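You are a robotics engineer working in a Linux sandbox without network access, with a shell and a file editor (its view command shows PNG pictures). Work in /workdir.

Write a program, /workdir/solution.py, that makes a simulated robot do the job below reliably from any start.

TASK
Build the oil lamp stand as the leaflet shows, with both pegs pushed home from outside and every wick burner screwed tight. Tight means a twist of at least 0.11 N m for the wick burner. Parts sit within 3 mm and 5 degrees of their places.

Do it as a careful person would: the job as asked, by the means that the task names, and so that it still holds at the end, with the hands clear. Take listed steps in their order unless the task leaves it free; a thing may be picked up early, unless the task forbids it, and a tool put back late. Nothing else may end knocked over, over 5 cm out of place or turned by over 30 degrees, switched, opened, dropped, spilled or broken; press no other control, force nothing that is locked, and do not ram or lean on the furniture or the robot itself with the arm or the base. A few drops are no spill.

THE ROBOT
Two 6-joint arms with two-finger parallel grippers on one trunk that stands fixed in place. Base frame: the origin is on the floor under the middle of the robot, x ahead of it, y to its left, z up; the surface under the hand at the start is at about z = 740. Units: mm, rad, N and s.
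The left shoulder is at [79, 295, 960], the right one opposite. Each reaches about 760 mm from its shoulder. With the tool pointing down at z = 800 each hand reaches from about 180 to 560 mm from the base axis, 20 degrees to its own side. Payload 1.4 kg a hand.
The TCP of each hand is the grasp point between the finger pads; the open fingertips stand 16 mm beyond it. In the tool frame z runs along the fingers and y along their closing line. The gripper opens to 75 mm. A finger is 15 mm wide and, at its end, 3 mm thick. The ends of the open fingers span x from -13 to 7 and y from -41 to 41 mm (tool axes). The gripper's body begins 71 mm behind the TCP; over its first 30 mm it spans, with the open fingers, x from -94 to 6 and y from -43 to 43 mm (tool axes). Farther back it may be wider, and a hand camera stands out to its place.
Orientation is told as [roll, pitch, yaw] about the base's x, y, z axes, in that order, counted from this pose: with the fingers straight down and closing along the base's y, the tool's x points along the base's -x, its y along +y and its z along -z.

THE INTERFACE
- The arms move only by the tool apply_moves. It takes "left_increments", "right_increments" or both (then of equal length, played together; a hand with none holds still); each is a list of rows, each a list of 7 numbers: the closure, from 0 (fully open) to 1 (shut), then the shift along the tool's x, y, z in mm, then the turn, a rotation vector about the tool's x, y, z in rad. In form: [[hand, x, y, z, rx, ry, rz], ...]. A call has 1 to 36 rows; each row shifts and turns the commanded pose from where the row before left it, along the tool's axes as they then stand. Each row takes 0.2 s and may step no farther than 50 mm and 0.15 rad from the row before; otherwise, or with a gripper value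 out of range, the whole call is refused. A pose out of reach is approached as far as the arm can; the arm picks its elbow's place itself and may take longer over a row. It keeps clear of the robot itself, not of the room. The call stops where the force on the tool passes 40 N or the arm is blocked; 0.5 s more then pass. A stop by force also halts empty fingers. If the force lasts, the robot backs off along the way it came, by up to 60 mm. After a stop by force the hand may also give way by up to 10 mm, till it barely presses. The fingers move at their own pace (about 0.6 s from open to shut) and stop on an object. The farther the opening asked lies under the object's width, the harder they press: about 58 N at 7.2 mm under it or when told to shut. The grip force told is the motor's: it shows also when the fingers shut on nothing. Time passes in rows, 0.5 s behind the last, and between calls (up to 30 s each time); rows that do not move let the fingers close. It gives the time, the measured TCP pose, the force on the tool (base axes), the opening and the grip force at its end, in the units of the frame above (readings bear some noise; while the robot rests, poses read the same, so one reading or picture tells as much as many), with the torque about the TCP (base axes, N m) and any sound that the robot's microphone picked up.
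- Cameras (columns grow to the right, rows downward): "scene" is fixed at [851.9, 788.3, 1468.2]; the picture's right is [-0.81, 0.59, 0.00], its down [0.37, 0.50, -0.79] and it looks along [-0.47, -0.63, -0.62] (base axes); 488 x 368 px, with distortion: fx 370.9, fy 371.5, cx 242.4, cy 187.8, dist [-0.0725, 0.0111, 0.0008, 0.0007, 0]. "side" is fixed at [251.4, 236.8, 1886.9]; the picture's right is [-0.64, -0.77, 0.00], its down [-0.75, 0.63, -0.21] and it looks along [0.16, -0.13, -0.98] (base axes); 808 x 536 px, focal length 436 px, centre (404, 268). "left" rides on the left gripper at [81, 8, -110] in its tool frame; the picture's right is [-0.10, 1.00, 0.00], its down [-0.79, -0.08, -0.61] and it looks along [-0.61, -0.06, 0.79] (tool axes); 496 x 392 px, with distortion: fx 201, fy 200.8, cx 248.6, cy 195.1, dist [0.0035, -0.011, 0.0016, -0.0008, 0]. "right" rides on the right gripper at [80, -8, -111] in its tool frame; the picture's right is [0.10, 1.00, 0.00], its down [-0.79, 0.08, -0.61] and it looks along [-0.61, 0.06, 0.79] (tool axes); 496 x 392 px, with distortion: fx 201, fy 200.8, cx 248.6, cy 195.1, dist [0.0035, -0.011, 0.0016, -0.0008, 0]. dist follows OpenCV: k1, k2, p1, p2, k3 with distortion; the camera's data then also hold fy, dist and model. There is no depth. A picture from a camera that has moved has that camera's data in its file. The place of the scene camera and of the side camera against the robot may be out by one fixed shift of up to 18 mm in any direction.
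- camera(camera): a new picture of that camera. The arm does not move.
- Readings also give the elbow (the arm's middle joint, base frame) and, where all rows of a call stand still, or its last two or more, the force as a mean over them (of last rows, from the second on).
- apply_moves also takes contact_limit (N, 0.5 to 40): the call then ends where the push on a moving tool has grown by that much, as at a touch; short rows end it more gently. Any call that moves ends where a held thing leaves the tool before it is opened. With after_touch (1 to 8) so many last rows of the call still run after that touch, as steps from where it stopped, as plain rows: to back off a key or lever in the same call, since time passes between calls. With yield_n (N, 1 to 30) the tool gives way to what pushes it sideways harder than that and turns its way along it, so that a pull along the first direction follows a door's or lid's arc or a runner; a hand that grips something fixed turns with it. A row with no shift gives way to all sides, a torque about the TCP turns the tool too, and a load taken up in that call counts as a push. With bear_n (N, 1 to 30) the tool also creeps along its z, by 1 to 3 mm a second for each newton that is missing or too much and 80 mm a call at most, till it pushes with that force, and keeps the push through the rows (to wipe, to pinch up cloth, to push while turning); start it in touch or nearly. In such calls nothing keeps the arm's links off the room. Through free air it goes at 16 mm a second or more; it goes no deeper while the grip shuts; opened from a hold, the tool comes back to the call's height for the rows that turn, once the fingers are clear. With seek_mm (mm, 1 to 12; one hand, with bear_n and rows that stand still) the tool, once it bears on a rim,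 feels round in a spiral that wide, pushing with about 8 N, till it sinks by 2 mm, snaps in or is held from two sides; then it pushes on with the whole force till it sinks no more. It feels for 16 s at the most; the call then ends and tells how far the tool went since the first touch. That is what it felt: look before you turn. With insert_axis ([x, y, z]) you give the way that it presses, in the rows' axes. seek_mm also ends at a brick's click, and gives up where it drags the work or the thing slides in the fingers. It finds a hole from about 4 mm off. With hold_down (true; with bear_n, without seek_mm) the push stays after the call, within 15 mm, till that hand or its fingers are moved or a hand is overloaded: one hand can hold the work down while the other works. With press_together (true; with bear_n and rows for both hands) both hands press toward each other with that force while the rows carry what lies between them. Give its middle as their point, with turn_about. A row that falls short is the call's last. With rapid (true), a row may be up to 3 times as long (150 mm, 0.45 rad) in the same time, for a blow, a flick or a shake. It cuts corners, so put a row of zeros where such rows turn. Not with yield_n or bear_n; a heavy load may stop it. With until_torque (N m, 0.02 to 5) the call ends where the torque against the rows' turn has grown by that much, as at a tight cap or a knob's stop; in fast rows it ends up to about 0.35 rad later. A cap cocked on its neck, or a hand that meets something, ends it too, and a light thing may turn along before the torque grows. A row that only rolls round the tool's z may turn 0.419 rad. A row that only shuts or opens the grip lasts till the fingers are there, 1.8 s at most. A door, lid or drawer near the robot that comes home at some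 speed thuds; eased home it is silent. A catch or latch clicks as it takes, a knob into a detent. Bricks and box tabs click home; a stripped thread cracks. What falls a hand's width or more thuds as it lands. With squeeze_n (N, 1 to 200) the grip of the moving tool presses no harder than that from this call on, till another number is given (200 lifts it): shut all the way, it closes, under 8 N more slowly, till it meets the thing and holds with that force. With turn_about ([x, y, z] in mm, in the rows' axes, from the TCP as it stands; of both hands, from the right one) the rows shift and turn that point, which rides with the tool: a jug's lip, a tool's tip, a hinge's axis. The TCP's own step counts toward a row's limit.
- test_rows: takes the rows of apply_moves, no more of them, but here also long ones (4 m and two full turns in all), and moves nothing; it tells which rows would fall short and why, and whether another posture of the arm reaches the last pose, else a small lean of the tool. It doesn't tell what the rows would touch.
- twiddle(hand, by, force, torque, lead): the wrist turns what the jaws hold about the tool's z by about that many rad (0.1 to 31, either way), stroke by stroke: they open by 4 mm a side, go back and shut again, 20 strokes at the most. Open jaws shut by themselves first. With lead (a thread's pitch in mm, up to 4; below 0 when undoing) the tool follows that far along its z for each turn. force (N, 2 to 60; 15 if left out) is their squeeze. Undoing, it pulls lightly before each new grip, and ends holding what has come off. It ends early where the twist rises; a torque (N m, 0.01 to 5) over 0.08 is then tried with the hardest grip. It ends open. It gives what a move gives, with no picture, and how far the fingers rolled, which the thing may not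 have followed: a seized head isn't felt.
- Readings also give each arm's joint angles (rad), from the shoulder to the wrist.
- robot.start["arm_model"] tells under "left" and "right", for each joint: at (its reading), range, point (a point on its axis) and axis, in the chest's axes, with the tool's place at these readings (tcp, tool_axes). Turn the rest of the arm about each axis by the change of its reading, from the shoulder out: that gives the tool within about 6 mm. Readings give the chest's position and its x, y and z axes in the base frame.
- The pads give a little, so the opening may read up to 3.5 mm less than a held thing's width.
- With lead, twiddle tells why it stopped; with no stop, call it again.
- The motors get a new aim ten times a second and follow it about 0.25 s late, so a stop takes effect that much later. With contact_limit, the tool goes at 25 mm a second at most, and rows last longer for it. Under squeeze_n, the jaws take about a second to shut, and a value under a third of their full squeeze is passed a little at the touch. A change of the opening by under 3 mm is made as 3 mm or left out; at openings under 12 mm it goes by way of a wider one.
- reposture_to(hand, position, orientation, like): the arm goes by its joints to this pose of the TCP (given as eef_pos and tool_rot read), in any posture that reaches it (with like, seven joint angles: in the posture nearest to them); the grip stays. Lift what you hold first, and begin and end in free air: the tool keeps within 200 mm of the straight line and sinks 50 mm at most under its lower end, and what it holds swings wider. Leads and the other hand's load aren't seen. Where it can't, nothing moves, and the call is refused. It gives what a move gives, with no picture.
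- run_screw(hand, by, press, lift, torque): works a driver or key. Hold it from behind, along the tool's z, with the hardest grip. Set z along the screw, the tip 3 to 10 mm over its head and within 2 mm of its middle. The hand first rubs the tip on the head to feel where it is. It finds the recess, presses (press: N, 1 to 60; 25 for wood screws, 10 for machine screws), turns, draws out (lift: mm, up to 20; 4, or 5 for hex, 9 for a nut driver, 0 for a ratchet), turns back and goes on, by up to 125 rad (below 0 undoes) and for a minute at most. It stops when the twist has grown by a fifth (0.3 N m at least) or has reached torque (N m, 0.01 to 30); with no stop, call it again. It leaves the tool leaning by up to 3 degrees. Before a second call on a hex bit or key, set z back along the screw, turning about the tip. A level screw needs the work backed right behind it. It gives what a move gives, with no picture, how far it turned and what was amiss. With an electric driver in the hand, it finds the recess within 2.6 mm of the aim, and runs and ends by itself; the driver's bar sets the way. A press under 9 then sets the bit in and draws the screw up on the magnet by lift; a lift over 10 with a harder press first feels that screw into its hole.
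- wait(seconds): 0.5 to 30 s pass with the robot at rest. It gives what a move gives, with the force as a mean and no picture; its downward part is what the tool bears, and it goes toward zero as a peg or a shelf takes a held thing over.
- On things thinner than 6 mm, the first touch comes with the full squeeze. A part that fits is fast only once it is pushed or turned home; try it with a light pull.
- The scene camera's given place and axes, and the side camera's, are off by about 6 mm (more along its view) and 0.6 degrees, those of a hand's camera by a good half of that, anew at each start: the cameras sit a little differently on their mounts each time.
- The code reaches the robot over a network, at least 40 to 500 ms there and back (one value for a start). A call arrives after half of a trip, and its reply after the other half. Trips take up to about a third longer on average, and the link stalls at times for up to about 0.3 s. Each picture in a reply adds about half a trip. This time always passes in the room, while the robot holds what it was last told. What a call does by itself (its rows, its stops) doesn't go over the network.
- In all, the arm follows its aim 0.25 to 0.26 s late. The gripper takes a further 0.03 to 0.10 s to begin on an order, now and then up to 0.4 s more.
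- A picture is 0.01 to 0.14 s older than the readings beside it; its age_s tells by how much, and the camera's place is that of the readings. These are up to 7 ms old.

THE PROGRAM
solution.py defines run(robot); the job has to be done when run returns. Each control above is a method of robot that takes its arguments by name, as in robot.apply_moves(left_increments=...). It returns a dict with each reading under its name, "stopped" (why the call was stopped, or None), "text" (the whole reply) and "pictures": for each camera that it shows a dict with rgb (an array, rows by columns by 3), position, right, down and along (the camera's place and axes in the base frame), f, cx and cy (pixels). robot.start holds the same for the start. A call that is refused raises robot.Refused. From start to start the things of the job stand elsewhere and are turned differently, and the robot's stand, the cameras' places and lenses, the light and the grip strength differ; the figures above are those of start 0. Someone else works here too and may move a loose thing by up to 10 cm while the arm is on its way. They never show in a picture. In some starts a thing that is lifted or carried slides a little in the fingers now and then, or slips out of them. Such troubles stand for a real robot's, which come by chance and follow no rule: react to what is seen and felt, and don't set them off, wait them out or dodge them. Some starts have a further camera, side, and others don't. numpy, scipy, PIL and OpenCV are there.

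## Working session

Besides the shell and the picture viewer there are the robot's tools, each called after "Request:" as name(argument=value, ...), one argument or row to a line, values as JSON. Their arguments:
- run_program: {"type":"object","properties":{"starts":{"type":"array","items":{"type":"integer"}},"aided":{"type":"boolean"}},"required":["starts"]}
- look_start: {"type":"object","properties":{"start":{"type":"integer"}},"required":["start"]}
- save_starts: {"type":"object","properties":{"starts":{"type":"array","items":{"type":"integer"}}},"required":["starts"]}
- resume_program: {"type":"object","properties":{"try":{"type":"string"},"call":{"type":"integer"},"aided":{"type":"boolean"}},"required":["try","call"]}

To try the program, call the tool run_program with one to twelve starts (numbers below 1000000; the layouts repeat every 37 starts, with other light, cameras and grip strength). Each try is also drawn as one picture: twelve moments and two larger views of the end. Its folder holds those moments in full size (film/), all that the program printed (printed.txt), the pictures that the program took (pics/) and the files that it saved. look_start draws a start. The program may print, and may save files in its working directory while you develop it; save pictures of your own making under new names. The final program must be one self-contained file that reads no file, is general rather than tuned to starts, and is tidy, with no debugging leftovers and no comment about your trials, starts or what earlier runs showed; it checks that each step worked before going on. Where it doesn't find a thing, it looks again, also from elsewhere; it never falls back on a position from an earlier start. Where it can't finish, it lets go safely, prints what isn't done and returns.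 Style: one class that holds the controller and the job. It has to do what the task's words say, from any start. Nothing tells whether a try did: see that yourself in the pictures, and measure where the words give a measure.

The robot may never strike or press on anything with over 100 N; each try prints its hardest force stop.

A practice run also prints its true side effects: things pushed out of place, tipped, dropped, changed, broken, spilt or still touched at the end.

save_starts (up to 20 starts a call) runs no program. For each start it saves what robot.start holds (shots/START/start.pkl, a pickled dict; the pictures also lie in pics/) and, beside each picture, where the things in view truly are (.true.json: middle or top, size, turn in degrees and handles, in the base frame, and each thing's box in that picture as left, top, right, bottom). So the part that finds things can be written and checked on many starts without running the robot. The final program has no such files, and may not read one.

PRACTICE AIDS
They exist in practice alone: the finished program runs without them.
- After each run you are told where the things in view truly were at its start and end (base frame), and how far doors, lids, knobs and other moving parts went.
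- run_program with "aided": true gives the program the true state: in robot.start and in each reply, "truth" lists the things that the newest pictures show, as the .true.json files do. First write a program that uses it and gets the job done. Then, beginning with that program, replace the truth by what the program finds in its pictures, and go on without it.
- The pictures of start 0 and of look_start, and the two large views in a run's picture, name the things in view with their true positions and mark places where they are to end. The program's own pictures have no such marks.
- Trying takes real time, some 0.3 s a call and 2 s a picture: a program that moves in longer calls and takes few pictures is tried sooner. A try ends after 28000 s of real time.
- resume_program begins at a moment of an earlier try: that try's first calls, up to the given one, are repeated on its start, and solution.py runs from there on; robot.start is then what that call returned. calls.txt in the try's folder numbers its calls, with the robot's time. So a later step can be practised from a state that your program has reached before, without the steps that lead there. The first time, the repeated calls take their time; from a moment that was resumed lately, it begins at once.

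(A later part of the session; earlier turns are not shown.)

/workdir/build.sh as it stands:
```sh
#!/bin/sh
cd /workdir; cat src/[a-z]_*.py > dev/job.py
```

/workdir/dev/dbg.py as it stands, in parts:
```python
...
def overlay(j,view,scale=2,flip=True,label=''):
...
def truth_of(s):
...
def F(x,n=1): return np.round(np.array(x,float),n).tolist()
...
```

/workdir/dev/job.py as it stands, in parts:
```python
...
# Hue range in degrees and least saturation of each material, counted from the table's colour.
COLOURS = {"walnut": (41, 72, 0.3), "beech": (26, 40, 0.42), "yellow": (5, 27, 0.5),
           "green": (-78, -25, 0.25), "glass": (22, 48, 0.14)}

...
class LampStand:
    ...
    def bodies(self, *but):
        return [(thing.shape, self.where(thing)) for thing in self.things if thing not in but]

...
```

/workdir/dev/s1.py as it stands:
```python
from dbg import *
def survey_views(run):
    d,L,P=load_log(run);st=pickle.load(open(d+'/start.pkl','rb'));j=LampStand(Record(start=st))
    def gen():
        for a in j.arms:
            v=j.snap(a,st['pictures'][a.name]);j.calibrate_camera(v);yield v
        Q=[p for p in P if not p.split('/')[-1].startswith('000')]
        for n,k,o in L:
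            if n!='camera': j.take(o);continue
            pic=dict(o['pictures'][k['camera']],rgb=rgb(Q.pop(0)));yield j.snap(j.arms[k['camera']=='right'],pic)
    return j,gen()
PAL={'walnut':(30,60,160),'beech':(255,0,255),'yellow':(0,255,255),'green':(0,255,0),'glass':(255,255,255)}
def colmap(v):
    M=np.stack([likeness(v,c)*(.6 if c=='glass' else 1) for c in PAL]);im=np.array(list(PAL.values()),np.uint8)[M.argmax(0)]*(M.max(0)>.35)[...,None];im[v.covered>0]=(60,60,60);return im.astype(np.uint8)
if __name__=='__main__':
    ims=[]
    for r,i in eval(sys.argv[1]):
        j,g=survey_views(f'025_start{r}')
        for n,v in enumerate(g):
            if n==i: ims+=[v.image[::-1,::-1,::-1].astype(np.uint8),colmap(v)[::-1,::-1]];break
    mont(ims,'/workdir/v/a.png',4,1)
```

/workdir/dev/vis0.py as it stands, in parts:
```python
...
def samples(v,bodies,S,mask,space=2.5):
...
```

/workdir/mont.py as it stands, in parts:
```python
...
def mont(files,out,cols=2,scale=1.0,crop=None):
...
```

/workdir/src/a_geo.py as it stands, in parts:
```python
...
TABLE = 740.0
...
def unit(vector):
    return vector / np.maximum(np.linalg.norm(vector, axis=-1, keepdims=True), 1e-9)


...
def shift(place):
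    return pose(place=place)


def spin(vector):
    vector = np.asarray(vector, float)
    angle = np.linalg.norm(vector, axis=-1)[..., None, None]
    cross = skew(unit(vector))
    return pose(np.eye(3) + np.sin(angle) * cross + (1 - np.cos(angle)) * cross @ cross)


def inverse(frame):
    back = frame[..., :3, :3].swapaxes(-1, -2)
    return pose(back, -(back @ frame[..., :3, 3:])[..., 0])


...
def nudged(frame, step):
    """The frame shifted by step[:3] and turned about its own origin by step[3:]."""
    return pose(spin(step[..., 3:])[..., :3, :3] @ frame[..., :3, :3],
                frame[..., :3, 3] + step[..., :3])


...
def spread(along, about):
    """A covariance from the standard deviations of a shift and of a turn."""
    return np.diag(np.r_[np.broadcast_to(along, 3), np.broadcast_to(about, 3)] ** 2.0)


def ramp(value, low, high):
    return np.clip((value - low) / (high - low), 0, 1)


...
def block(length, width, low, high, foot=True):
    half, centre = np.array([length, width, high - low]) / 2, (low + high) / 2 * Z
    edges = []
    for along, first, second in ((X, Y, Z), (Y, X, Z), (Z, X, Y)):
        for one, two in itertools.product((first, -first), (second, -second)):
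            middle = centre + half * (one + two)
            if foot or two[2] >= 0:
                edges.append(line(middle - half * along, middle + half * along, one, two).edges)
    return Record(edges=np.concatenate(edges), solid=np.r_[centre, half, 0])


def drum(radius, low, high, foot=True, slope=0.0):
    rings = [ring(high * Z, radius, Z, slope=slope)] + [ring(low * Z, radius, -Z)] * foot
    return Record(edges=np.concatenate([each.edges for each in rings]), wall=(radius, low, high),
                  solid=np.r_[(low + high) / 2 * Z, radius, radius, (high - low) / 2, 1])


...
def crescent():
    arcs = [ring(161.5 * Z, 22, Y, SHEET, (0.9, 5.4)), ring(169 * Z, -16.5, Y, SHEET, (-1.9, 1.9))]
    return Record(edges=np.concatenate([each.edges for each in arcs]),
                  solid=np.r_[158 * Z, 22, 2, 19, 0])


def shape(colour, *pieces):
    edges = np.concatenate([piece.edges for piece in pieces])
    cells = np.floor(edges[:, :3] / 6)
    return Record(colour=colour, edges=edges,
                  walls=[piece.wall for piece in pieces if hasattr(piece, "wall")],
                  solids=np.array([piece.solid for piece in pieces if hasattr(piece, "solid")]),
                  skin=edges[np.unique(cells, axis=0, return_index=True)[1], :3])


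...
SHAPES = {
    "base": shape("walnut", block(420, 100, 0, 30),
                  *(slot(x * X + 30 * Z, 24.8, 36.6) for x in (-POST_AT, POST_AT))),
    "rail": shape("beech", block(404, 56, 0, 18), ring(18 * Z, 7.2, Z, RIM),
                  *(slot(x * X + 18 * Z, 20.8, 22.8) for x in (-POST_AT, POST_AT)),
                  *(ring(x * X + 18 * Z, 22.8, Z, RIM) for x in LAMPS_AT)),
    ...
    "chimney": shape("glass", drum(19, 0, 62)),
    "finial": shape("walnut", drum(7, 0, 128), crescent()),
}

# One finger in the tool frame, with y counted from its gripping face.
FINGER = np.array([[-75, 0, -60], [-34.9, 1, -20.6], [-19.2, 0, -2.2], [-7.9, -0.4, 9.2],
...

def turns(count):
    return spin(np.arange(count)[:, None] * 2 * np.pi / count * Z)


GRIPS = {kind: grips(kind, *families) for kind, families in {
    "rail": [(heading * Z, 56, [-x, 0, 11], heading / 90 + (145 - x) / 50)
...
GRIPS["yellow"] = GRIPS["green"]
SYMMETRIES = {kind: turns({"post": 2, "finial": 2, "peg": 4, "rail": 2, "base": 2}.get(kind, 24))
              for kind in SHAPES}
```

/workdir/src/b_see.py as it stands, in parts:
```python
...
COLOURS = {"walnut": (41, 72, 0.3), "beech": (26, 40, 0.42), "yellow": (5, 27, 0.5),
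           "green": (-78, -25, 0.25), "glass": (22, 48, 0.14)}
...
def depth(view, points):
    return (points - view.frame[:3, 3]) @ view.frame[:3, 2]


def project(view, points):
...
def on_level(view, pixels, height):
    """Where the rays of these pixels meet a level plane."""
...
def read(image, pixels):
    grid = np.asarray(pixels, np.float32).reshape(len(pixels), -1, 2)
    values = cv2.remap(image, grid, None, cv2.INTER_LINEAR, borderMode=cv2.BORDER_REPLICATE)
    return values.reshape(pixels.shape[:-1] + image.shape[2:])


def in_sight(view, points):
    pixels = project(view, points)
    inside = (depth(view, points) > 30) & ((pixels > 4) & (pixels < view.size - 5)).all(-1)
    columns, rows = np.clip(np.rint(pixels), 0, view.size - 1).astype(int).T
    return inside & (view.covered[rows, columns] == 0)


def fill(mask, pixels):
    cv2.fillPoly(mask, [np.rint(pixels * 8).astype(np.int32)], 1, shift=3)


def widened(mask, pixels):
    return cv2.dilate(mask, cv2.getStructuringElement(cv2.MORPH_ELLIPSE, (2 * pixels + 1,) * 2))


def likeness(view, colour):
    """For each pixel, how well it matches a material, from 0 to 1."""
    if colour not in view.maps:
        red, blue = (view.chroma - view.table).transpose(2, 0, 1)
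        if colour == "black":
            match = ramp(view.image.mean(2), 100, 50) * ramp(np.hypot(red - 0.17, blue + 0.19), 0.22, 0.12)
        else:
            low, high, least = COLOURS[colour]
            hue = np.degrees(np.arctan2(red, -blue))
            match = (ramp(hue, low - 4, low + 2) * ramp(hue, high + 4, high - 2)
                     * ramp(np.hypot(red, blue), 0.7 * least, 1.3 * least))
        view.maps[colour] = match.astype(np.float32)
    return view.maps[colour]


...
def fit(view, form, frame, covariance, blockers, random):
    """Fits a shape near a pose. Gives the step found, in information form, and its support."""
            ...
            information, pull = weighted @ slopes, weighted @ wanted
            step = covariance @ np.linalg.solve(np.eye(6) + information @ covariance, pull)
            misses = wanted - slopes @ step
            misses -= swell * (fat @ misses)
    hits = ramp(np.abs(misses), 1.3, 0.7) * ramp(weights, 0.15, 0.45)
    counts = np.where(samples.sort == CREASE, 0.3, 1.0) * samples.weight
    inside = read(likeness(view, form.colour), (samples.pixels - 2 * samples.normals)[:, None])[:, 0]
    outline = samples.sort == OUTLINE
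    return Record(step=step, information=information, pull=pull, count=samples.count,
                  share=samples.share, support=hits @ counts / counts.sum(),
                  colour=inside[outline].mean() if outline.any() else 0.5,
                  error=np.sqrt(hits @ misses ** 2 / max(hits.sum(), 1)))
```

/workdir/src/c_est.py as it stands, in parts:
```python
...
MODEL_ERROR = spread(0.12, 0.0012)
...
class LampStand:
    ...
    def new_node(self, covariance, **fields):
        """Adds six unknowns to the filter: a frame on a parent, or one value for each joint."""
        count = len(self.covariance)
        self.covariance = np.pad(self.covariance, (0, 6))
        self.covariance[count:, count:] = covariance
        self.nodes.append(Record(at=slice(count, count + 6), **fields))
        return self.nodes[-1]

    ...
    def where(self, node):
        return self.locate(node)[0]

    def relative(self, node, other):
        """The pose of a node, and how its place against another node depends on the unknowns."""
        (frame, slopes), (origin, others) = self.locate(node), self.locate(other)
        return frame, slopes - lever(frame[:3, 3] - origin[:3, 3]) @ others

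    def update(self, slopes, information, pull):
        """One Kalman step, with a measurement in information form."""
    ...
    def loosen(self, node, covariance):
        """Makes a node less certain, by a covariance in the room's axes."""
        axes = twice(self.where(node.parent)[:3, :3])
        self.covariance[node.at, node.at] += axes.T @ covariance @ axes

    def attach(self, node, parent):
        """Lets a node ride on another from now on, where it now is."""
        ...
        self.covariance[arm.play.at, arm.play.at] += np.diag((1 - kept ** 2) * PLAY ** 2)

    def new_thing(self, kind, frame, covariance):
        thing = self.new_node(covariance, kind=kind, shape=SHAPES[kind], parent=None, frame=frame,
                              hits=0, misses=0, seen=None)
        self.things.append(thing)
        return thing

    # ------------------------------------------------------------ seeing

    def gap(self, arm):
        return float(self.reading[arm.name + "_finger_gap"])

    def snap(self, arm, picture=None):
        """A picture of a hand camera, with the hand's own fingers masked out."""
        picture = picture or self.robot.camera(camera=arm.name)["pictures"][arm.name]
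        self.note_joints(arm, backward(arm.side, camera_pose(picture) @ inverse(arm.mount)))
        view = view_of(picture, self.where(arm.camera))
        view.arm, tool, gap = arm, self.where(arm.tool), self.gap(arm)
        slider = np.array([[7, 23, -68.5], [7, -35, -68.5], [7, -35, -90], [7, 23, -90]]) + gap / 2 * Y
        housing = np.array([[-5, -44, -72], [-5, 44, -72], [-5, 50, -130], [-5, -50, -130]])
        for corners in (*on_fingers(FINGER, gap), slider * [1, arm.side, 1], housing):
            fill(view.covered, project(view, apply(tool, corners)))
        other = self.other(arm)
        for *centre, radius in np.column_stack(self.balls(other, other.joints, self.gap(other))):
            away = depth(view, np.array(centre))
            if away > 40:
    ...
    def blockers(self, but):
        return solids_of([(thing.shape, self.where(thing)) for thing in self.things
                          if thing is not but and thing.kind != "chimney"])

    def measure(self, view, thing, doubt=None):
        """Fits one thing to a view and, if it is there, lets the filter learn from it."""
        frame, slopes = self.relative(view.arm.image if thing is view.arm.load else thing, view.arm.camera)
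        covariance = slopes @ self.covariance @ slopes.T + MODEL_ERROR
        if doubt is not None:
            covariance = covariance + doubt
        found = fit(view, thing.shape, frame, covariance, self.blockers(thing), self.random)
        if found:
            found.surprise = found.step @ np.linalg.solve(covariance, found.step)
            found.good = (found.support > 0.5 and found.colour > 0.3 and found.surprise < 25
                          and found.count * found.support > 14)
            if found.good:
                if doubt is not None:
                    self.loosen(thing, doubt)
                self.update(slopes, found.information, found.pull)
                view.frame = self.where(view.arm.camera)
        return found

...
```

```bash
cd /workdir
python - <<'E'
s=open('src/a_geo.py').read()
s=s.replace('''def shape(colour, *pieces):
    edges = np.concatenate([piece.edges for piece in pieces])
    cells = np.floor(edges[:, :3] / 6)
    return Record(colour=colour, edges=edges,
                  walls=[piece.wall for piece in pieces if hasattr(piece, "wall")],
                  solids=np.array([piece.solid for piece in pieces if hasattr(piece, "solid")]),
''','''def corners_of(solid):
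    angles = (np.arange(12) / 6 if solid[6] else np.arange(4) / 2 + 0.25) * np.pi
    flat = np.column_stack([np.cos(angles), np.sin(angles)]) * (1 if solid[6] else np.sqrt(2))
    return solid[:3] + solid[3:6] * np.array([(*point, z) for point in flat for z in (-1, 1)])


def shape(colour, *pieces):
    edges = np.concatenate([piece.edges for piece in pieces])
    solids = np.array([piece.solid for piece in pieces if hasattr(piece, "solid")])
    cells = np.floor(edges[:, :3] / 6)
    return Record(colour=colour, edges=edges, solids=solids, hulls=[corners_of(solid) for solid in solids],
                  walls=[piece.wall for piece in pieces if hasattr(piece, "wall")],
''')
s=s.replace('''SYMMETRIES = {kind: turns({"post": 2, "finial": 2, "peg": 4, "rail": 2, "base": 2}.get(kind, 24))
              for kind in SHAPES}
''','''SYMMETRIES = {kind: turns(24 if kind in ROUND else 4 if kind == "peg" else 2) for kind in SHAPES}


def rests(kind):
    """The ways in which a part can stand or lie on a level top, about its middle."""
    lying = {"post": [(12, 0), (18, 90)], "peg": [(8, 0)], "green": [(22, 0)], "yellow": [(22, 0)],
             "burner": [(15, 0)], "chimney": [(19, 0)], "finial": [(7, 90)]}.get(kind, [])
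    middle = SHAPES[kind].skin[:, 2].max() / 2
    poses = [shift(52 * Z) @ spin(np.pi * X) if kind == "peg" else np.eye(4)]
    poses += [shift(height * Z) @ spin(np.pi / 2 * Y) @ spin(np.radians(roll) * Z) @ shift(-middle * Z)
              for height, roll in lying]
    upright = turns(24)[:1 if kind in ROUND else 24 // len(SYMMETRIES[kind])]
    return [upright @ poses[0]] + [turns(16) @ each for each in poses[1:]]


RESTS = {kind: rests(kind) for kind in SHAPES}


''')
s=s.replace('''# One finger in the tool frame''','''ROUND = ("green", "yellow", "burner", "chimney")
COUNTS = {"base": 1, "rail": 1, "post": 2, "finial": 1, "green": 2, "yellow": 2, "burner": 4, "peg": 2,
          "chimney": 4}

# One finger in the tool frame''')
s=s.replace("\n\n\n\n\n# ----","\n\n\n# ----")
open('src/a_geo.py','w').write(s)

s=open('src/b_see.py').read()
s=s.replace('''        else:
            low, high, least = COLOURS[colour]''','''        elif colour == "cloth":
            match = ramp(cv2.blur(np.hypot(red, blue), (3, 3)), 0.17, 0.09)
        else:
            low, high, least = COLOURS[colour]''')
s=s.replace('''    return Record(step=step, information=information, pull=pull, count=samples.count,
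                  share=samples.share, support=hits @ counts / counts.sum(),
''','''    facing = counts * unit(slopes[:, :3] @ frame[:3, :3]).T ** 2  # how far each edge faces each axis
    return Record(step=step, information=information, pull=pull, count=samples.count,
                  share=samples.share, support=hits @ counts / counts.sum(),
                  weakest=((facing @ hits + 2) / (facing.sum(1) + 2)).min(),
''')
s=s.rstrip('\n')+'''


def silhouette(view, bodies):
    mask = np.zeros_like(view.covered)
    for form, frame in bodies:
        for corners in (apply(frame, hull) for hull in form.hulls):
            if depth(view, corners).max() > 30:
                fill(mask, cv2.convexHull(np.float32(project(view, corners)))[:, 0])
    return mask


def centroid(mask):
    moments = cv2.moments(mask, True)
    return np.array([moments["m10"], moments["m01"]]) / max(moments["m00"], 1)


def patches(view, colour, ignored):
    """Masks of the patches of one colour that border on the table."""
    match = np.uint8(ndimage.binary_fill_holes(likeness(view, colour) > 0.5)) & (1 - ignored)
    count, labels, stats, _ = cv2.connectedComponentsWithStats(
        cv2.morphologyEx(match, cv2.MORPH_OPEN, np.ones((3, 3), np.uint8)))
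    for label in np.flatnonzero(stats[1:, 4] >= 50) + 1:
        patch = np.uint8(labels == label)
        border = (widened(patch, 5) > widened(patch, 3)) & (ignored == 0)
        if border.any() and likeness(view, "cloth")[border].mean() > 0.25:
            yield patch


def propose(view, kind, patch, ignored, level):
    """The resting poses in which a part best covers a patch, each with its overlap."""
    form, counted, area, result = SHAPES[kind], 1 - ignored, cv2.countNonZero(patch), []
    for family in RESTS[kind]:
        height = level + apply(family[0], form.solids[:1, :3])[0, 2]
        place = aim = on_level(view, centroid(patch), height)[0] * [1, 1, 0] + level * Z
        if not (140 < aim[0] < 900 and abs(aim[1]) < 800):
            continue
        scored = []
        for rest, _ in itertools.product(family, range(3 if len(family) < 3 or area > 3000 else 2)):
            mask = silhouette(view, [(form, shift(place) @ rest)]) & counted
            size, common = cv2.countNonZero(mask), cv2.countNonZero(mask & patch)
            if not scored and not area / 4 < size < area * 4:
                break
            scored.append((common / (size + area - common), shift(place) @ rest))
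            place = place + (aim - on_level(view, centroid(mask if size else patch), height)[0]) * [1, 1, 0]
        result += sorted(scored, key=lambda each: each[0])[-1:]
    return result


'''
open('src/b_see.py','w').write(s)

s=open('src/c_est.py').read()
a=s.index('    def new_thing');b=s.index('    # ------------------------------------------------------------ seeing')
s=s[:a]+'''    def new_thing(self, kind, frame, covariance):
        thing = self.new_node(covariance, kind=kind, shape=SHAPES[kind], parent=None, frame=frame,
                              eyes=[], misses=0, seen=None, seat=None)
        self.things.append(thing)
        return thing

    def forget(self, thing):
        for node in self.nodes:
            if getattr(node, "parent", None) is thing:
                self.attach(node, None)
        self.things.remove(thing)
        self.nodes.remove(thing)
        self.covariance = np.delete(np.delete(self.covariance, thing.at, 0), thing.at, 1)
        for index, node in enumerate(self.nodes):
            node.at = slice(6 * index, 6 * index + 6)

    def sure(self, kind):
        """The parts of a kind that were seen from more than one place."""
        return [thing for thing in self.things if thing.kind == kind and len(thing.eyes) > 1]

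    def missing(self):
        return [kind for kind, count in COUNTS.items() if len(self.sure(kind)) < count]

'''+s[b:]
a=s.index('    def measure')
s=s[:a]+'''    def measure(self, view, thing, doubt=None, least=0.5):
        """Fits one thing to a view and, if it is there, lets the filter learn from it."""
        frame, slopes = self.relative(view.arm.image if thing is view.arm.load else thing, view.arm.camera)
        covariance = slopes @ self.covariance @ slopes.T + MODEL_ERROR
        if doubt is not None:
            covariance = covariance + doubt
        found = thing.seen = fit(view, thing.shape, frame, covariance, self.blockers(thing), self.random)
        if not found:
            return False
        found.surprise = found.step @ np.linalg.solve(covariance, found.step)
        found.good = (found.support > least and found.weakest > least - 0.15 and found.colour > least - 0.2
                      and found.surprise < 25 and found.count * found.support > 14)
        if found.good:
            if doubt is not None:
                self.loosen(thing, 4 * doubt)
            self.update(slopes, found.information, found.pull)
            view.frame, thing.misses = self.where(view.arm.camera), 0
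            if found.support > 0.65 and all(np.linalg.norm(view.frame[:3, 3] - eye) > 60 for eye in thing.eyes):
                thing.eyes = thing.eyes[-3:] + [view.frame[:3, 3]]
        return found.good

    def sliding(self, thing, size, turn):
        """The doubt about a thing that may have been moved along what it rests on."""
        return spread([size, size, 0], [0, 0, turn * (thing.kind not in ROUND or not self.upright(thing))])

    def upright(self, thing):
        return self.where(thing)[2, 2] > 0.9

    def track(self, view):
        """Measures all things in a view, the largest first, and forgets those that are gone."""
        sizes = [in_sight(view, points).sum() / np.linalg.norm(points - view.frame[:3, 3], axis=1).mean()
                 for points in (apply(self.where(thing), thing.shape.skin) for thing in self.things)]
        for size, thing in sorted(zip(sizes, self.things), key=lambda each: -each[0]):
            thing.seen = None
            if size > 0.01 and not self.measure(view, thing) and thing.seen and thing.parent is None:
                in_full_view = thing.seen.share > 0.6 and thing.seen.count > 18
                thing.misses += in_full_view and (thing.seen.colour < 0.2 or len(thing.eyes) < 2)
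                if thing.misses >= min(len(thing.eyes), 2) and thing.misses:
                    self.forget(thing)

    def discover(self, view):
        """Looks for the missing parts among the patches that no known part accounts for."""
        for colour in COLOURS:
            kinds = [kind for kind in self.missing() if SHAPES[kind].colour == colour]
            if not kinds:
                continue
            ignored = widened(silhouette(view, self.bodies()), 2) | view.covered
            ignored[:3], ignored[-3:], ignored[:, :3], ignored[:, -3:] = 1, 1, 1, 1
            for patch in patches(view, colour, ignored):
                guesses = [(overlap, kind, frame) for kind in kinds
                           for overlap, frame in propose(view, kind, patch, ignored, TABLE) if overlap > 0.55]
                for overlap, kind, frame in sorted(guesses, key=lambda each: -each[0])[:2]:
                    thing = self.new_thing(kind, frame, spread(0.1, 0.002))
                    if self.measure(view, thing, self.sliding(thing, 6, 0.12), least=0.65):
                        break
                    self.forget(thing)
        for thing in list(self.things):
            if len(thing.eyes) < 2 and thing.kind not in self.missing():
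                self.forget(thing)

    def look(self, arm, picture=None):
        view = self.snap(arm, picture)
        self.track(view)
        self.discover(view)
        return view

'''
open('src/c_est.py','w').write(s)
E
./build.sh; cat > dev/s2.py <<'E'
from s1 import *
def report(j,s):
    T=truth_of(s);out=[];used=[]
    for k,f in T:
        c=apply(f,SHAPES[k].solids[:1,:3])[0];C=[(np.linalg.norm(apply(j.where(t),t.shape.solids[:1,:3])[0]-c),i) for i,t in enumerate(j.things) if t.kind==k]
        if C and min(C)[0]<28: used.append((min(C)[1],min(C)[0]))
        else: out.append(f'MISS {k}{F(c[:2],0)}')
    for i,t in enumerate(j.things):
        w=j.where(t)
        if (i not in dict(used) and t.kind!='burner') or len(t.eyes)<2 or (w[2,2]<.9)!=(t.kind=='peg'): out.append(f'{"" if i in dict(used) else "X"}{t.kind}{F(w[:2,3],0)}u{w[2,2]:.0f}e{len(t.eyes)}')
    return f'err {np.mean([u[1] for u in used]):.0f} missing {j.missing()} '+' '.join(out).replace('.0','')
if __name__=='__main__':
  for r in eval(sys.argv[1]):
    j,g=survey_views(f'025_start{r}');t0=time.time();ims=[];n=[]
    for i,v in enumerate(g):
        j.track(v);j.discover(v);n.append(len(j.things))
        if len(sys.argv)>2 and i in eval(sys.argv[2]): ims.append(overlay(j,v,1,label=str(i)))
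    print(r,f'{time.time()-t0:.0f}s',n,report(j,r),flush=True)
    if ims: mont(ims,'/workdir/v/a.png',4,1)
E
cd dev; export OMP_NUM_THREADS=1; python s2.py "[38,44,48,51,55]" > /tmp/a.txt & python s2.py "[59,63,65,70,73]"; wait; cat /tmp/a.txt
```

```text
59 5s [16, 17, 17, 17, 17, 18, 18, 18, 18, 18, 18, 18, 18, 18, 18] err 2 missing ['finial'] MISS finial[193, -456]
63 6s [8, 12, 13, 15, 18, 16, 15, 15, 14, 14, 16, 16, 16, 18, 17] err 8 missing ['post', 'green', 'burner', 'chimney'] MISS post[707, -99] MISS finial[679, -212] Xfinial[608, -113]u1e2 chimney[410, -206]u1e1 Xburner[389, -267]u1e1 green[425, -382]u1e1
65 4s [14, 15, 15, 16, 16, 17, 17, 18, 17, 17, 17, 18, 18, 19, 19] err 5 missing ['chimney'] yellow[194, -227]u-0e3 chimney[292, -184]u1e1
70 6s [10, 14, 16, 18, 18, 18, 18, 18, 18, 18, 18, 19, 18, 19, 19] err 8 missing ['chimney'] chimney[347, -318]u1e1 chimney[660, 175]u-0e2
73 5s [11, 15, 17, 17, 17, 19, 19, 19, 19, 19, 19, 19, 19, 19, 19] err 14 missing [] 
38 4s [12, 16, 17, 18, 17, 18, 18, 18, 18, 18, 18, 18, 19, 19, 19] err 6 missing ['chimney'] burner[528, 245]u-0e2 chimney[187, 410]u1e1
44 5s [7, 12, 14, 17, 18, 19, 18, 18, 18, 18, 19, 18, 18, 18, 18] err 10 missing ['finial'] MISS finial[348, -303]
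48 4s [9, 15, 15, 16, 16, 16, 16, 17, 18, 18, 18, 18, 18, 19, 19] err 7 missing ['peg'] peg[186, 196]u-0e1
51 5s [9, 12, 13, 15, 15, 15, 16, 17, 17, 18, 18, 18, 18, 19, 19] err 2 missing ['peg'] peg[215, 107]u0e1
55 5s [14, 14, 14, 16, 19, 18, 19, 19, 19, 19, 19, 19, 19, 19, 19] err 7 missing [] 
```

```bash
cd /workdir; python - <<'E'
s=open('src/a_geo.py').read()
s=s.replace('''    return Record(edges=np.concatenate([each.edges for each in arcs]),
                  solid=np.r_[158 * Z, 22, 2, 19, 0])
''','''    outer, inner = (arc.edges[np.linspace(0, len(arc.edges) - 1, 7).astype(int), :3] for arc in arcs)
    inner = inner[::-1] if outer[0] @ X * inner[0] @ X < 0 else inner
    slices = [np.array([*outer[at:at + 2], *inner[at:at + 2]]) for at in range(6)]
    return Record(edges=np.concatenate([each.edges for each in arcs]), solid=np.r_[158 * Z, 22, 2, 19, 0],
                  hulls=[np.concatenate([each + 2 * Y, each - 2 * Y]) for each in slices])
''')
s=s.replace('''    return Record(edges=np.concatenate(edges), solid=np.r_[centre, half, 0])''','''    return Record(edges=np.concatenate(edges), solid=np.r_[centre, half, 0],
                  hulls=[centre + half * np.array(list(itertools.product((-1, 1), repeat=3)))])''')
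s=s.replace('''    return Record(edges=np.concatenate([each.edges for each in rings]), wall=(radius, low, high),
                  solid=np.r_[(low + high) / 2 * Z, radius, radius, (high - low) / 2, 1])''','''    return Record(edges=np.concatenate([each.edges for each in rings]), wall=(radius, low, high),
                  solid=np.r_[(low + high) / 2 * Z, radius, radius, (high - low) / 2, 1],
                  hulls=[apply(turns(12), np.array([[radius, 0, low], [radius, 0, high]])).reshape(-1, 3)])''')
a=s.index('def corners_of');b=s.index('def shape(')
s=s[:a]+s[b:]
s=s.replace('''hulls=[corners_of(solid) for solid in solids],
''','''
                  hulls=[hull for piece in pieces for hull in getattr(piece, "hulls", [])],
''').replace("solids=solids, \n","solids=solids,\n")
t='''def turns(count):
    return spin(np.arange(count)[:, None] * 2 * np.pi / count * Z)


'''
s=s.replace(t,'').replace('def inverse(frame)',t+'def inverse(frame)')
s=s.replace('"finial": shape("walnut"','"finial": shape("warm"')
s=s.replace("    inner = inner[::-1] if outer[0] @ X * inner[0] @ X < 0 else inner\n","")
open('src/a_geo.py','w').write(s)
s=open('src/b_see.py').read()
s=s.replace('''"yellow": (5, 27, 0.5),
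           "green": (-78, -25, 0.25), "glass": (22, 48, 0.14)}''','''"warm": (5, 72, 0.35),
           "yellow": (5, 27, 0.5), "green": (-78, -25, 0.25), "glass": (22, 48, 0.14)}''')
s=s.replace('''    for family in RESTS[kind]:
''','''    flat = on_level(view, np.argwhere(patch)[::1 + area // 300, ::-1], level + 10)[:, :2]
    along = np.linalg.eigh(np.cov(flat.T))[1][:, 1]
    for family in RESTS[kind]:
        family = spin(np.arctan2(along[1], along[0]) * Z) @ family
''')
open('src/b_see.py','w').write(s)
s=open('src/c_est.py').read()
s=s.replace('''                guesses = [(overlap, kind, frame) for kind in kinds
''','''                guesses = [(overlap + 0.12 * (frame[2, 2] > 0.9), kind, frame) for kind in kinds
''')
open('src/c_est.py','w').write(s)
E
./build.sh; cd dev; python -c "
from dbg import *
print([F(h[:4,::2],0) for h in SHAPES['finial'].hulls[1:4]])"
sed -i 's/^            for patch in patches(view, colour, ignored):/            for patch in patches(view, colour, ignored):/' job.py
cat > s2.sh <<'E'
export OMP_NUM_THREADS=1; python s2.py "[38,44,48,51,55]" > /tmp/a.txt & python s2.py "[59,63,65,70,73]"; wait; cat /tmp/a.txt
E
sh s2.sh
```

```text
[[[17.0, 175.0], [22.0, 160.0], [16.0, 174.0], [16.0, 167.0]], [[22.0, 160.0], [15.0, 146.0], [16.0, 167.0], [11.0, 157.0]], [[15.0, 146.0], [1.0, 140.0], [11.0, 157.0], [4.0, 153.0]]]
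59 6s [16, 18, 17, 17, 17, 19, 18, 18, 18, 18, 18, 18, 18, 18, 19] err 1 missing ['finial'] MISS finial[193, -456] Xfinial[224, -371]u-0e1
63 6s [7, 11, 15, 17, 18, 18, 18, 18, 18, 19, 19, 18, 18, 18, 18] err 4 missing ['post'] MISS post[707, -99]
65 5s [14, 15, 15, 16, 16, 17, 17, 18, 17, 17, 17, 18, 18, 19, 19] err 6 missing ['chimney'] yellow[195, -229]u-0e2 chimney[293, -185]u1e1
70 6s [11, 14, 16, 18, 18, 18, 18, 17, 17, 17, 18, 18, 18, 19, 19] err 9 missing [] chimney[618, 127]u0e2
73 5s [10, 14, 17, 17, 17, 19, 19, 19, 19, 19, 19, 19, 19, 19, 19] err 14 missing [] 
38 5s [11, 14, 15, 17, 17, 18, 18, 18, 18, 18, 18, 18, 18, 19, 19] err 4 missing ['chimney'] burner[531, 240]u-0e2 chimney[191, 408]u1e1
44 5s [8, 15, 14, 16, 18, 19, 18, 18, 18, 19, 19, 19, 19, 19, 19] err 13 missing [] 
48 5s [8, 15, 15, 16, 16, 16, 16, 17, 18, 18, 18, 18, 18, 19, 19] err 7 missing ['peg'] peg[187, 196]u0e1
51 6s [9, 13, 14, 14, 15, 15, 16, 17, 18, 18, 19, 19, 18, 19, 19] err 2 missing ['peg', 'chimney'] chimney[606, 431]u1e1 peg[216, 107]u0e1
55 6s [13, 15, 16, 17, 19, 19, 19, 19, 19, 19, 19, 19, 19, 19, 19] err 8 missing [] 
```

```bash
cd /workdir/dev; cat > s3.py <<'E'
from s1 import *
rows=[]
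for r,p in eval(sys.argv[1]):
    j,g=survey_views(f'025_start{r}');ims=[];p=np.array([[*p,765.]])
    for i,v in enumerate(g):
        j.track(v);j.discover(v)
        if in_sight(v,p)[0] and depth(v,p)[0]<420 and len(ims)<9:
            u=project(v,p)[0];im=cv2.getRectSubPix(overlay(j,v,3,False),(216,216),tuple(u*3))[::-1,::-1].copy()
            t=min(j.things,key=lambda t:np.linalg.norm(j.where(t)[:3,3]-p));f=t.seen
            cv2.putText(im,f'{r}/{i} {t.kind} u{j.where(t)[2,2]:.0f}',(2,12),0,.45,(0,255,255),1)
            if f: cv2.putText(im,f's{f.support:.2f} w{f.weakest:.2f} c{f.colour:.2f} n{f.count}',(2,208),0,.45,(0,255,255),1)
            ims.append(im)
    rows+=ims+[np.zeros((216,216,3),np.uint8)]*(9-len(ims))
mont(rows,'/workdir/v/a.png',9,1)
E
python s3.py "[(59,(217,-459)),(63,(707,-99)),(65,(193,-242)),(70,(635,153)),(38,(543,229)),(65,(291,-180))]"
```

```text
(no output)
```

View /workdir/v/a.png

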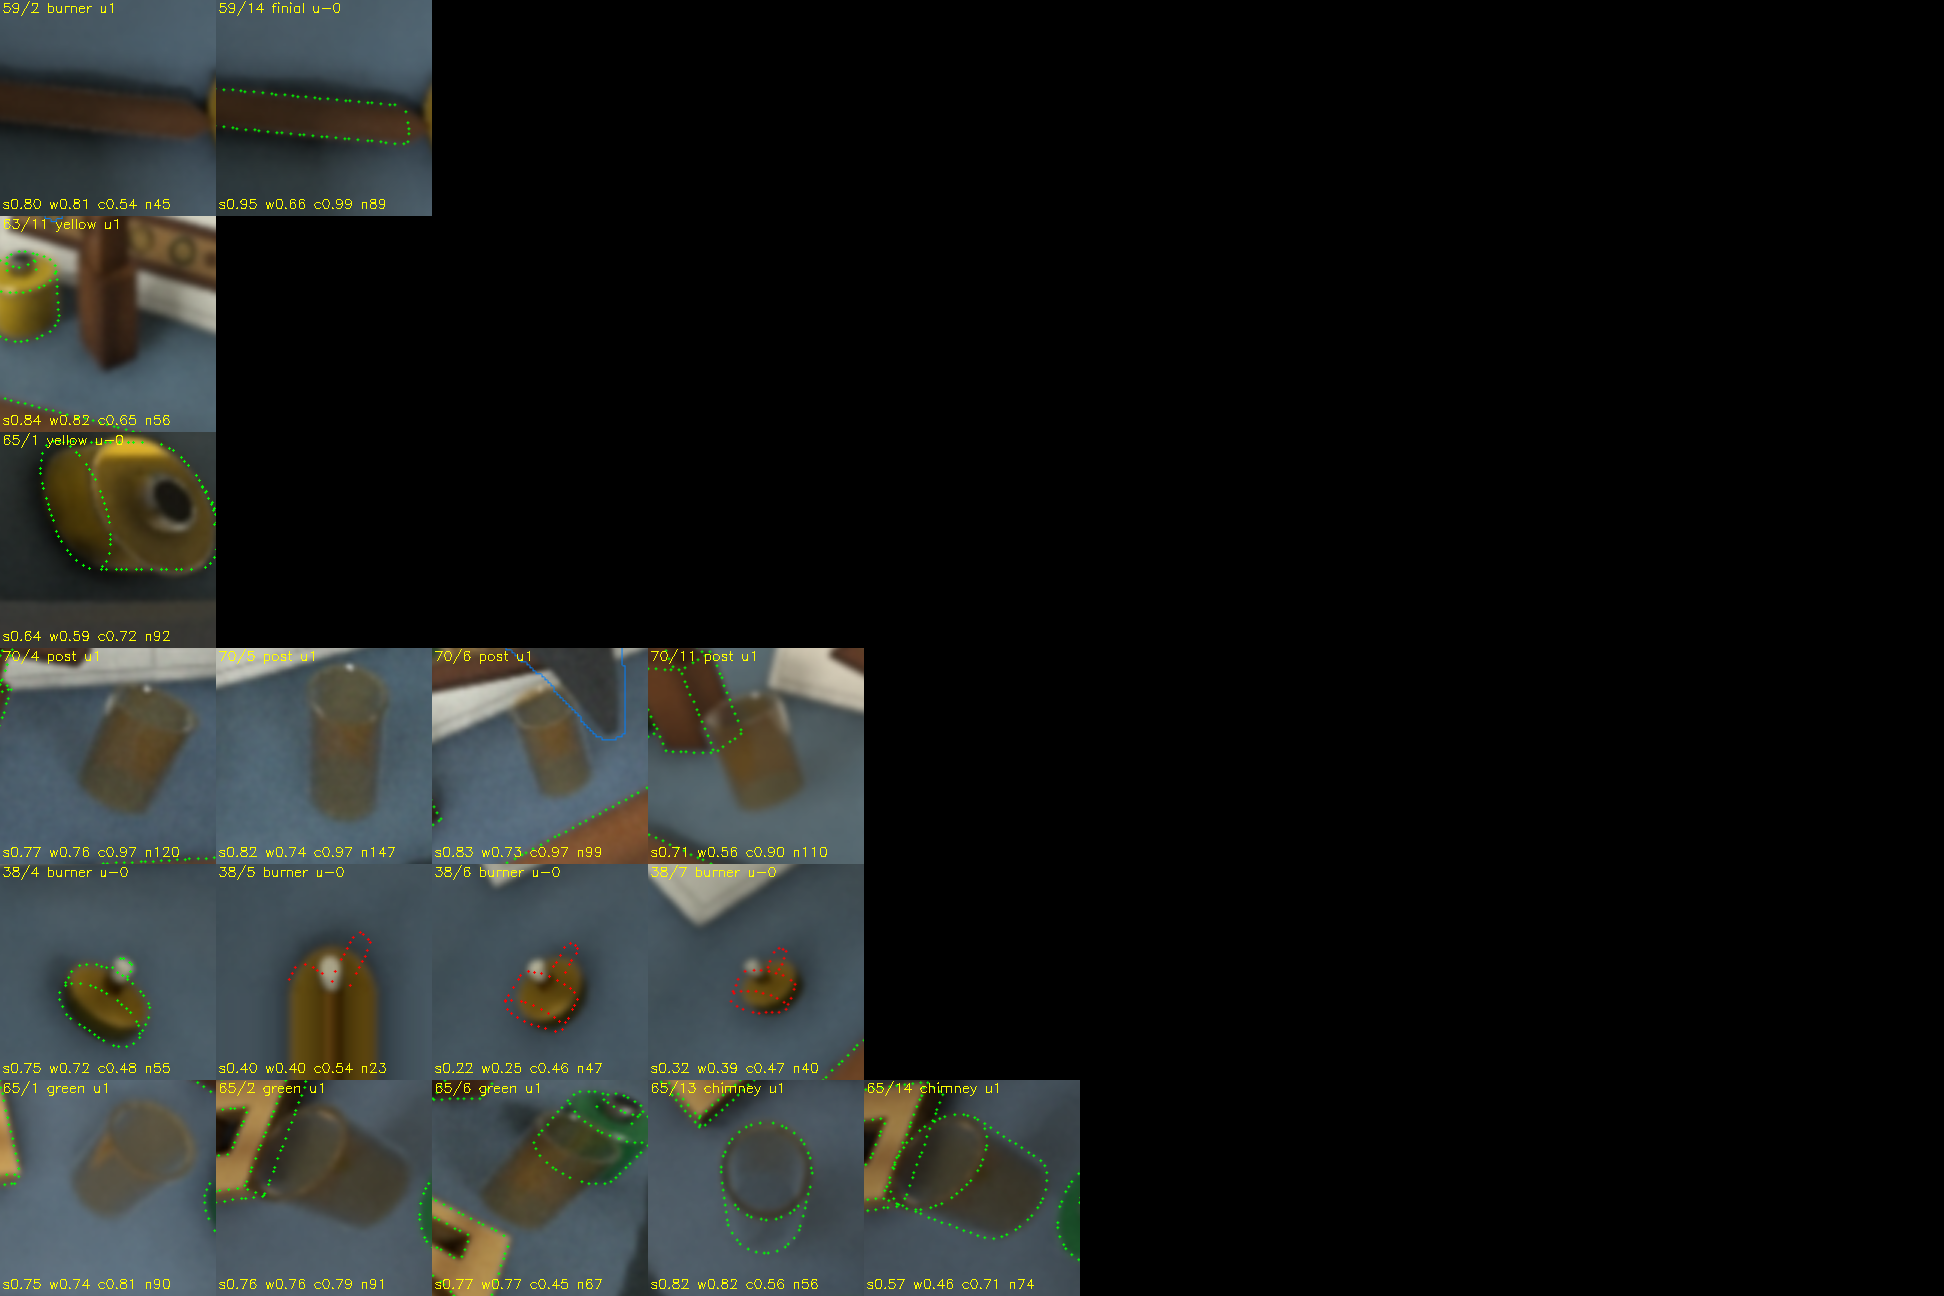

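```bash
cd /workdir; python - <<'E'
s=open('src/b_see.py').read()
s=s.replace('"glass": (22, 48, 0.14)}','"glass": (15, 65, 0.14)}')
s=s.replace('''def patches(view''','''def backdrop(view, known):
    """The wide stretches of a picture that show neither the table nor a known part."""
    foreign = np.uint8((likeness(view, "cloth") < 0.5) & (known == 0)) | view.covered
    core = cv2.distanceTransform(foreign, cv2.DIST_L2, 3) > 35
    return np.uint8(cv2.distanceTransform(np.uint8(~core), cv2.DIST_L2, 3) < 36)


def patches(view''')
open('src/b_see.py','w').write(s)
s=open('src/c_est.py').read()
a=s.index('    def measure');b=s.index('    def sliding')
s=s[:a]+'''    def match(self, view, thing, doubt=0):
        """Fits one thing to a view, within its own uncertainty and some further doubt."""
        frame, slopes = self.relative(view.arm.image if thing is view.arm.load else thing, view.arm.camera)
        covariance = slopes @ self.covariance @ slopes.T + MODEL_ERROR + doubt
        found = fit(view, thing.shape, frame, covariance, self.blockers(thing), self.random)
        if found:
            found.slopes = slopes
            found.good = (found.support > 0.5 and found.weakest > 0.35 and found.colour > 0.3
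                          and found.step @ np.linalg.solve(covariance, found.step) < 25
                          and found.count * found.support > 14)
        return found

    def measure(self, view, thing, doubt=0):
        """Lets the filter learn from a thing in a view, if it is there."""
        found = thing.seen = self.match(view, thing, doubt)
        if not (found and found.good):
            return False
        self.loosen(thing, np.zeros((6, 6)) + 4 * doubt)
        self.update(found.slopes, found.information, found.pull)
        view.frame = self.where(view.arm.camera)
        if found.support > 0.62:
            thing.misses = 0
            if all(np.linalg.norm(view.frame[:3, 3] - eye) > 60 for eye in thing.eyes):
                thing.eyes = thing.eyes[-3:] + [view.frame[:3, 3]]
        return True

'''+s[b:]
a=s.index('            if size > 0.01 and not');b=s.index('    def look')
s=s[:a]+'''            if size < 0.01 or self.measure(view, thing) or thing.parent is not None:
                continue
            if thing.seen and thing.seen.share > 0.6 and thing.seen.count > 18:
                thing.misses += 3 if thing.seen.colour < 0.2 else 2 if thing.seen.support < 0.45 else 0
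                if thing.misses > (5 if len(thing.eyes) > 1 else 0):
                    self.forget(thing)

    def guess(self, view, kinds, patch, ignored):
        """Adds the part that explains a patch best, if one does."""
        guesses = sorted(((overlap, kind, frame) for kind in kinds
                          for overlap, frame in propose(view, kind, patch, ignored, TABLE) if overlap > 0.5),
                         key=lambda each: -each[0])
        best, choice = 0.66, None
        for overlap, kind, frame in guesses[:4]:
            thing = self.new_thing(kind, frame, spread(0.1, 0.002))
            found = self.match(view, thing, self.sliding(thing, 6, 0.12))
            if found and found.good:
                score = found.support + (overlap - 0.75) / 4 - 0.1 * (self.upright(thing) == (kind == "peg"))
                if score > best:
                    best, choice = score, (kind, nudged(frame, found.step * [1, 1, 0, 0, 0, 1]))
            self.forget(thing)
        if choice:
            thing = self.new_thing(*choice, spread(0.1, 0.002))
            self.measure(view, thing, self.sliding(thing, 4, 0.08))

    def discover(self, view):
        """Looks for the missing parts among the patches that no known part accounts for."""
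        for colour in COLOURS:
            kinds = [kind for kind in self.missing() if SHAPES[kind].colour == colour]
            if not kinds:
                continue
            known = widened(silhouette(view, self.bodies()), 2)
            ignored = known | view.covered
            if {"base", "rail"} <= {thing.kind for thing in self.things}:
                ignored |= backdrop(view, known)
            for patch in patches(view, colour, ignored):
                self.guess(view, kinds, patch, ignored)
        for thing in list(self.things):
            if len(thing.eyes) < 2 and thing.kind not in self.missing():
                self.forget(thing)

'''+s[b:]
open('src/c_est.py','w').write(s)
E
./build.sh; cd dev; sh s2.sh
```

```text
59 6s [16, 18, 18, 18, 18, 19, 19, 19, 19, 19, 19, 19, 19, 19, 19] err 2 missing [] MISS finial[193, -456] Xfinial[226, -368]u-0e3
63 15s [8, 13, 13, 17, 18, 18, 18, 18, 19, 19, 20, 16, 15, 15, 14] err 18 missing ['base', 'post', 'finial', 'green', 'yellow', 'burner', 'peg', 'chimney'] MISS base[566, 5] MISS post[715, 395] MISS post[707, -99] MISS peg[331, -72] MISS green[700, 250] MISS yellow[497, 519] MISS chimney[377, 341] MISS yellow[711, -33] MISS chimney[402, -199] MISS green[414, -372] MISS chimney[450, -263] MISS finial[679, -212] Xyellow[471, 506]u1e2 chimney[545, 398]u1e1 Xyellow[704, -87]u0e1 Xchimney[373, 274]u1e1 Xchimney[481, 491]u0e1 Xfinial[763, -194]u1e1 Xpeg[308, -106]u0e1 Xburner[318, -2]u1e1 Xburner[378, -294]u1e1 Xgreen[422, -403]u1e1 Xchimney[448, -294]u1e1
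65 5s [14, 16, 18, 19, 19, 19, 19, 19, 19, 19, 19, 19, 19, 19, 19] err 7 missing [] 
70 6s [11, 15, 16, 18, 19, 19, 19, 19, 19, 19, 19, 19, 19, 19, 19] err 8 missing [] 
73 6s [11, 14, 17, 17, 17, 19, 20, 20, 19, 19, 19, 19, 19, 19, 19] err 19 missing [] 
38 6s [14, 16, 17, 18, 18, 18, 18, 18, 19, 19, 18, 18, 19, 19, 19] err 5 missing ['chimney'] chimney[191, 406]u1e1
44 5s [7, 14, 14, 16, 19, 20, 19, 19, 19, 19, 19, 19, 19, 19, 19] err 11 missing [] 
48 6s [10, 16, 16, 17, 17, 17, 17, 18, 20, 20, 20, 20, 20, 19, 19] err 10 missing [] 
51 6s [8, 12, 13, 15, 15, 15, 16, 17, 18, 18, 18, 19, 19, 19, 19] err 1 missing ['peg'] peg[216, 106]u0e1
55 6s [13, 14, 15, 17, 19, 19, 19, 19, 19, 19, 19, 19, 19, 19, 19] err 3 missing [] 
```

```bash
cd /workdir/dev; cat > s4.py <<'E'
from s2 import *
r=int(sys.argv[1]);j,g=survey_views(f'025_start{r}');ims=[];B=truth_of(r)[0][1]
for i,v in enumerate(g):
    T0=v.frame;j.track(v);j.discover(v);b=kinds(j,'base');a=v.arm
    print(i,a.name[0],'cam',D(v.frame,T0),'base',F(j.where(b[0])[:2,3]-B[:2,3],0) if b else '',[f'{x:.2f}' for x in(b[0].seen.support,b[0].seen.weakest)] if b and b[0].seen else '',F(a.offset.value*1e3,0),sum(bool(t.seen and t.seen.good) for t in j.things),'/',sum(bool(t.seen) for t in j.things))
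    if len(sys.argv)>2 and i in eval(sys.argv[2]): ims.append(overlay(j,v,1,label=str(i)))
if ims: mont(ims,'/workdir/v/a.png',4,1)
E
python s4.py 63 "[0,1,2,3,9,10,11,12]"; python s4.py 73
```

```text
0 l cam [3.4, -6.3, -0.2, 0.7, 1.4, 0.9] base   [2.0, 6.0, 1.0, 9.0, 2.0, 17.0] 8 / 8
1 r cam [17.8, -24.0, -2.1, -2.8, -0.7, 5.2] base [28.0, -52.0] ['1.00', '1.00'] [-9.0, 2.0, -0.0, 6.0, 49.0, -91.0] 10 / 11
2 r cam [0.4, -0.4, 0.5, 0.2, 0.1, 0.0] base [28.0, -52.0] ['0.41', '0.33'] [-9.0, 4.0, -1.0, 8.0, 49.0, -91.0] 5 / 7
3 l cam [0.6, 0.2, 0.3, -0.1, 0.1, 0.0] base [28.0, -52.0]  [0.0, 4.0, 1.0, 11.0, 5.0, -2.0] 5 / 9
4 l cam [-0.8, 0.4, -0.6, -0.0, 0.3, -0.1] base [28.0, -51.0] ['0.16', '0.12'] [-0.0, 5.0, 1.0, 12.0, 10.0, -3.0] 5 / 8
5 l cam [0.2, 0.0, -0.1, 0.1, 0.1, -0.0] base [28.0, -51.0] ['0.60', '0.28'] [-0.0, 5.0, 0.0, 12.0, 10.0, -3.0] 2 / 4
6 l cam [1.0, -0.6, -0.3, -0.2, -0.4, -0.3] base [28.0, -52.0] ['0.69', '0.25'] [-6.0, 5.0, -1.0, 14.0, -2.0, -11.0] 7 / 11
7 l cam [4.5, 1.7, 1.2, 0.5, -0.3, 0.1] base [26.0, -52.0] ['0.49', '0.25'] [-3.0, 1.0, -1.0, 11.0, 2.0, -15.0] 5 / 8
8 l cam [-0.1, 0.1, 0.0, 0.0, 0.0, -0.0] base [26.0, -52.0] ['0.35', '0.36'] [-3.0, 1.0, -1.0, 10.0, 2.0, -15.0] 5 / 14
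9 r cam [0.2, -0.2, 0.6, 0.1, -0.0, -0.0] base [26.0, -52.0]  [-10.0, 4.0, -1.0, 8.0, 48.0, -87.0] 1 / 2
10 r cam [-0.4, 0.2, 0.3, -0.0, -0.2, -0.0] base [26.0, -52.0] ['0.28', '0.29'] [-11.0, 3.0, -0.0, 8.0, 46.0, -87.0] 2 / 5
11 r cam [0.0, 0.2, 0.5, 0.0, -0.1, -0.0] base [26.0, -52.0] ['0.72', '0.34'] [-11.0, 3.0, 0.0, 9.0, 46.0, -87.0] 1 / 5
12 r cam [1.7, -1.7, -1.1, 0.3, -0.2, -0.2] base [21.0, -34.0] ['0.57', '0.41'] [-15.0, 5.0, -0.0, 7.0, 40.0, -91.0] 6 / 12
13 r cam [0.4, -0.9, -1.0, 0.7, -0.2, 0.0] base   [-19.0, 6.0, -1.0, 7.0, 32.0, -97.0] 7 / 10
14 r cam [0.2, -0.3, 0.3, 0.0, 0.0, 0.0] base   [-19.0, 7.0, -2.0, 7.0, 32.0, -97.0] 5 / 6
0 l cam [-0.3, 9.1, 0.7, -1.5, -0.5, -0.2] base   [-7.0, -5.0, 0.0, -6.0, -9.0, -11.0] 11 / 11
1 r cam [7.4, 14.6, -3.4, -2.1, -1.2, 1.1] base   [15.0, 6.0, -3.0, -22.0, 25.0, -1.0] 11 / 12
2 r cam [-1.4, 4.5, 1.2, 0.4, 0.4, 0.0] base   [17.0, -2.0, 1.0, 2.0, 31.0, 3.0] 13 / 13
3 l cam [-2.2, 8.0, 0.5, 0.6, -0.0, -0.1] base   [-12.0, -1.0, -2.0, -31.0, -11.0, -26.0] 3 / 3
4 l cam [-3.3, 5.7, -4.5, -0.2, -0.8, -0.2] base   [-28.0, 7.0, -2.0, -31.0, -31.0, -40.0] 5 / 5
5 l cam [-0.5, 0.0, 1.1, 0.1, 0.2, 0.1] base [6.0, 18.0] ['0.77', '0.69'] [-28.0, 7.0, -2.0, -32.0, -30.0, -39.0] 7 / 8
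6 l cam [0.5, -0.5, 0.1, 0.4, -0.1, 0.3] base [6.0, 18.0] ['0.99', '0.98'] [-26.0, 7.0, -2.0, -36.0, -27.0, -39.0] 13 / 17
7 l cam [-0.3, -0.6, -0.1, -0.0, -0.1, -0.0] base [7.0, 18.0] ['0.85', '0.77'] [-27.0, 5.0, -2.0, -35.0, -29.0, -39.0] 10 / 13
8 l cam [0.3, 0.5, 0.3, -0.1, -0.2, -0.3] base [7.0, 18.0] ['0.80', '0.74'] [-26.0, 6.0, -2.0, -35.0, -29.0, -40.0] 9 / 9
9 r cam [-0.5, 2.9, 0.7, 0.5, -0.1, 0.1] base [6.0, 18.0] ['0.76', '0.68'] [20.0, -2.0, -0.0, 3.0, 36.0, 9.0] 8 / 8
10 r cam [-0.2, -1.1, -0.6, -0.0, 0.1, -0.3] base [6.0, 18.0] ['0.98', '0.98'] [16.0, -2.0, 1.0, -0.0, 34.0, 7.0] 8 / 8
11 r cam [-0.5, 0.8, 0.2, 0.0, 0.0, -0.0] base [6.0, 18.0] ['1.00', '1.00'] [18.0, -2.0, 1.0, -1.0, 35.0, 8.0] 8 / 8
12 r cam [0.3, 0.7, -0.1, -0.4, -0.1, -0.2] base [6.0, 18.0] ['0.99', '0.99'] [19.0, -2.0, 1.0, -5.0, 37.0, 8.0] 12 / 14
13 r cam [-0.0, 0.3, 0.5, -0.1, -0.0, -0.0] base [6.0, 18.0] ['0.88', '0.81'] [19.0, -2.0, 1.0, -6.0, 38.0, 8.0] 11 / 14
14 r cam [0.3, 0.2, -0.1, 0.3, -0.2, 0.3] base [6.0, 18.0] ['0.82', '0.74'] [18.0, -2.0, 2.0, -5.0, 37.0, 8.0] 13 / 14
```

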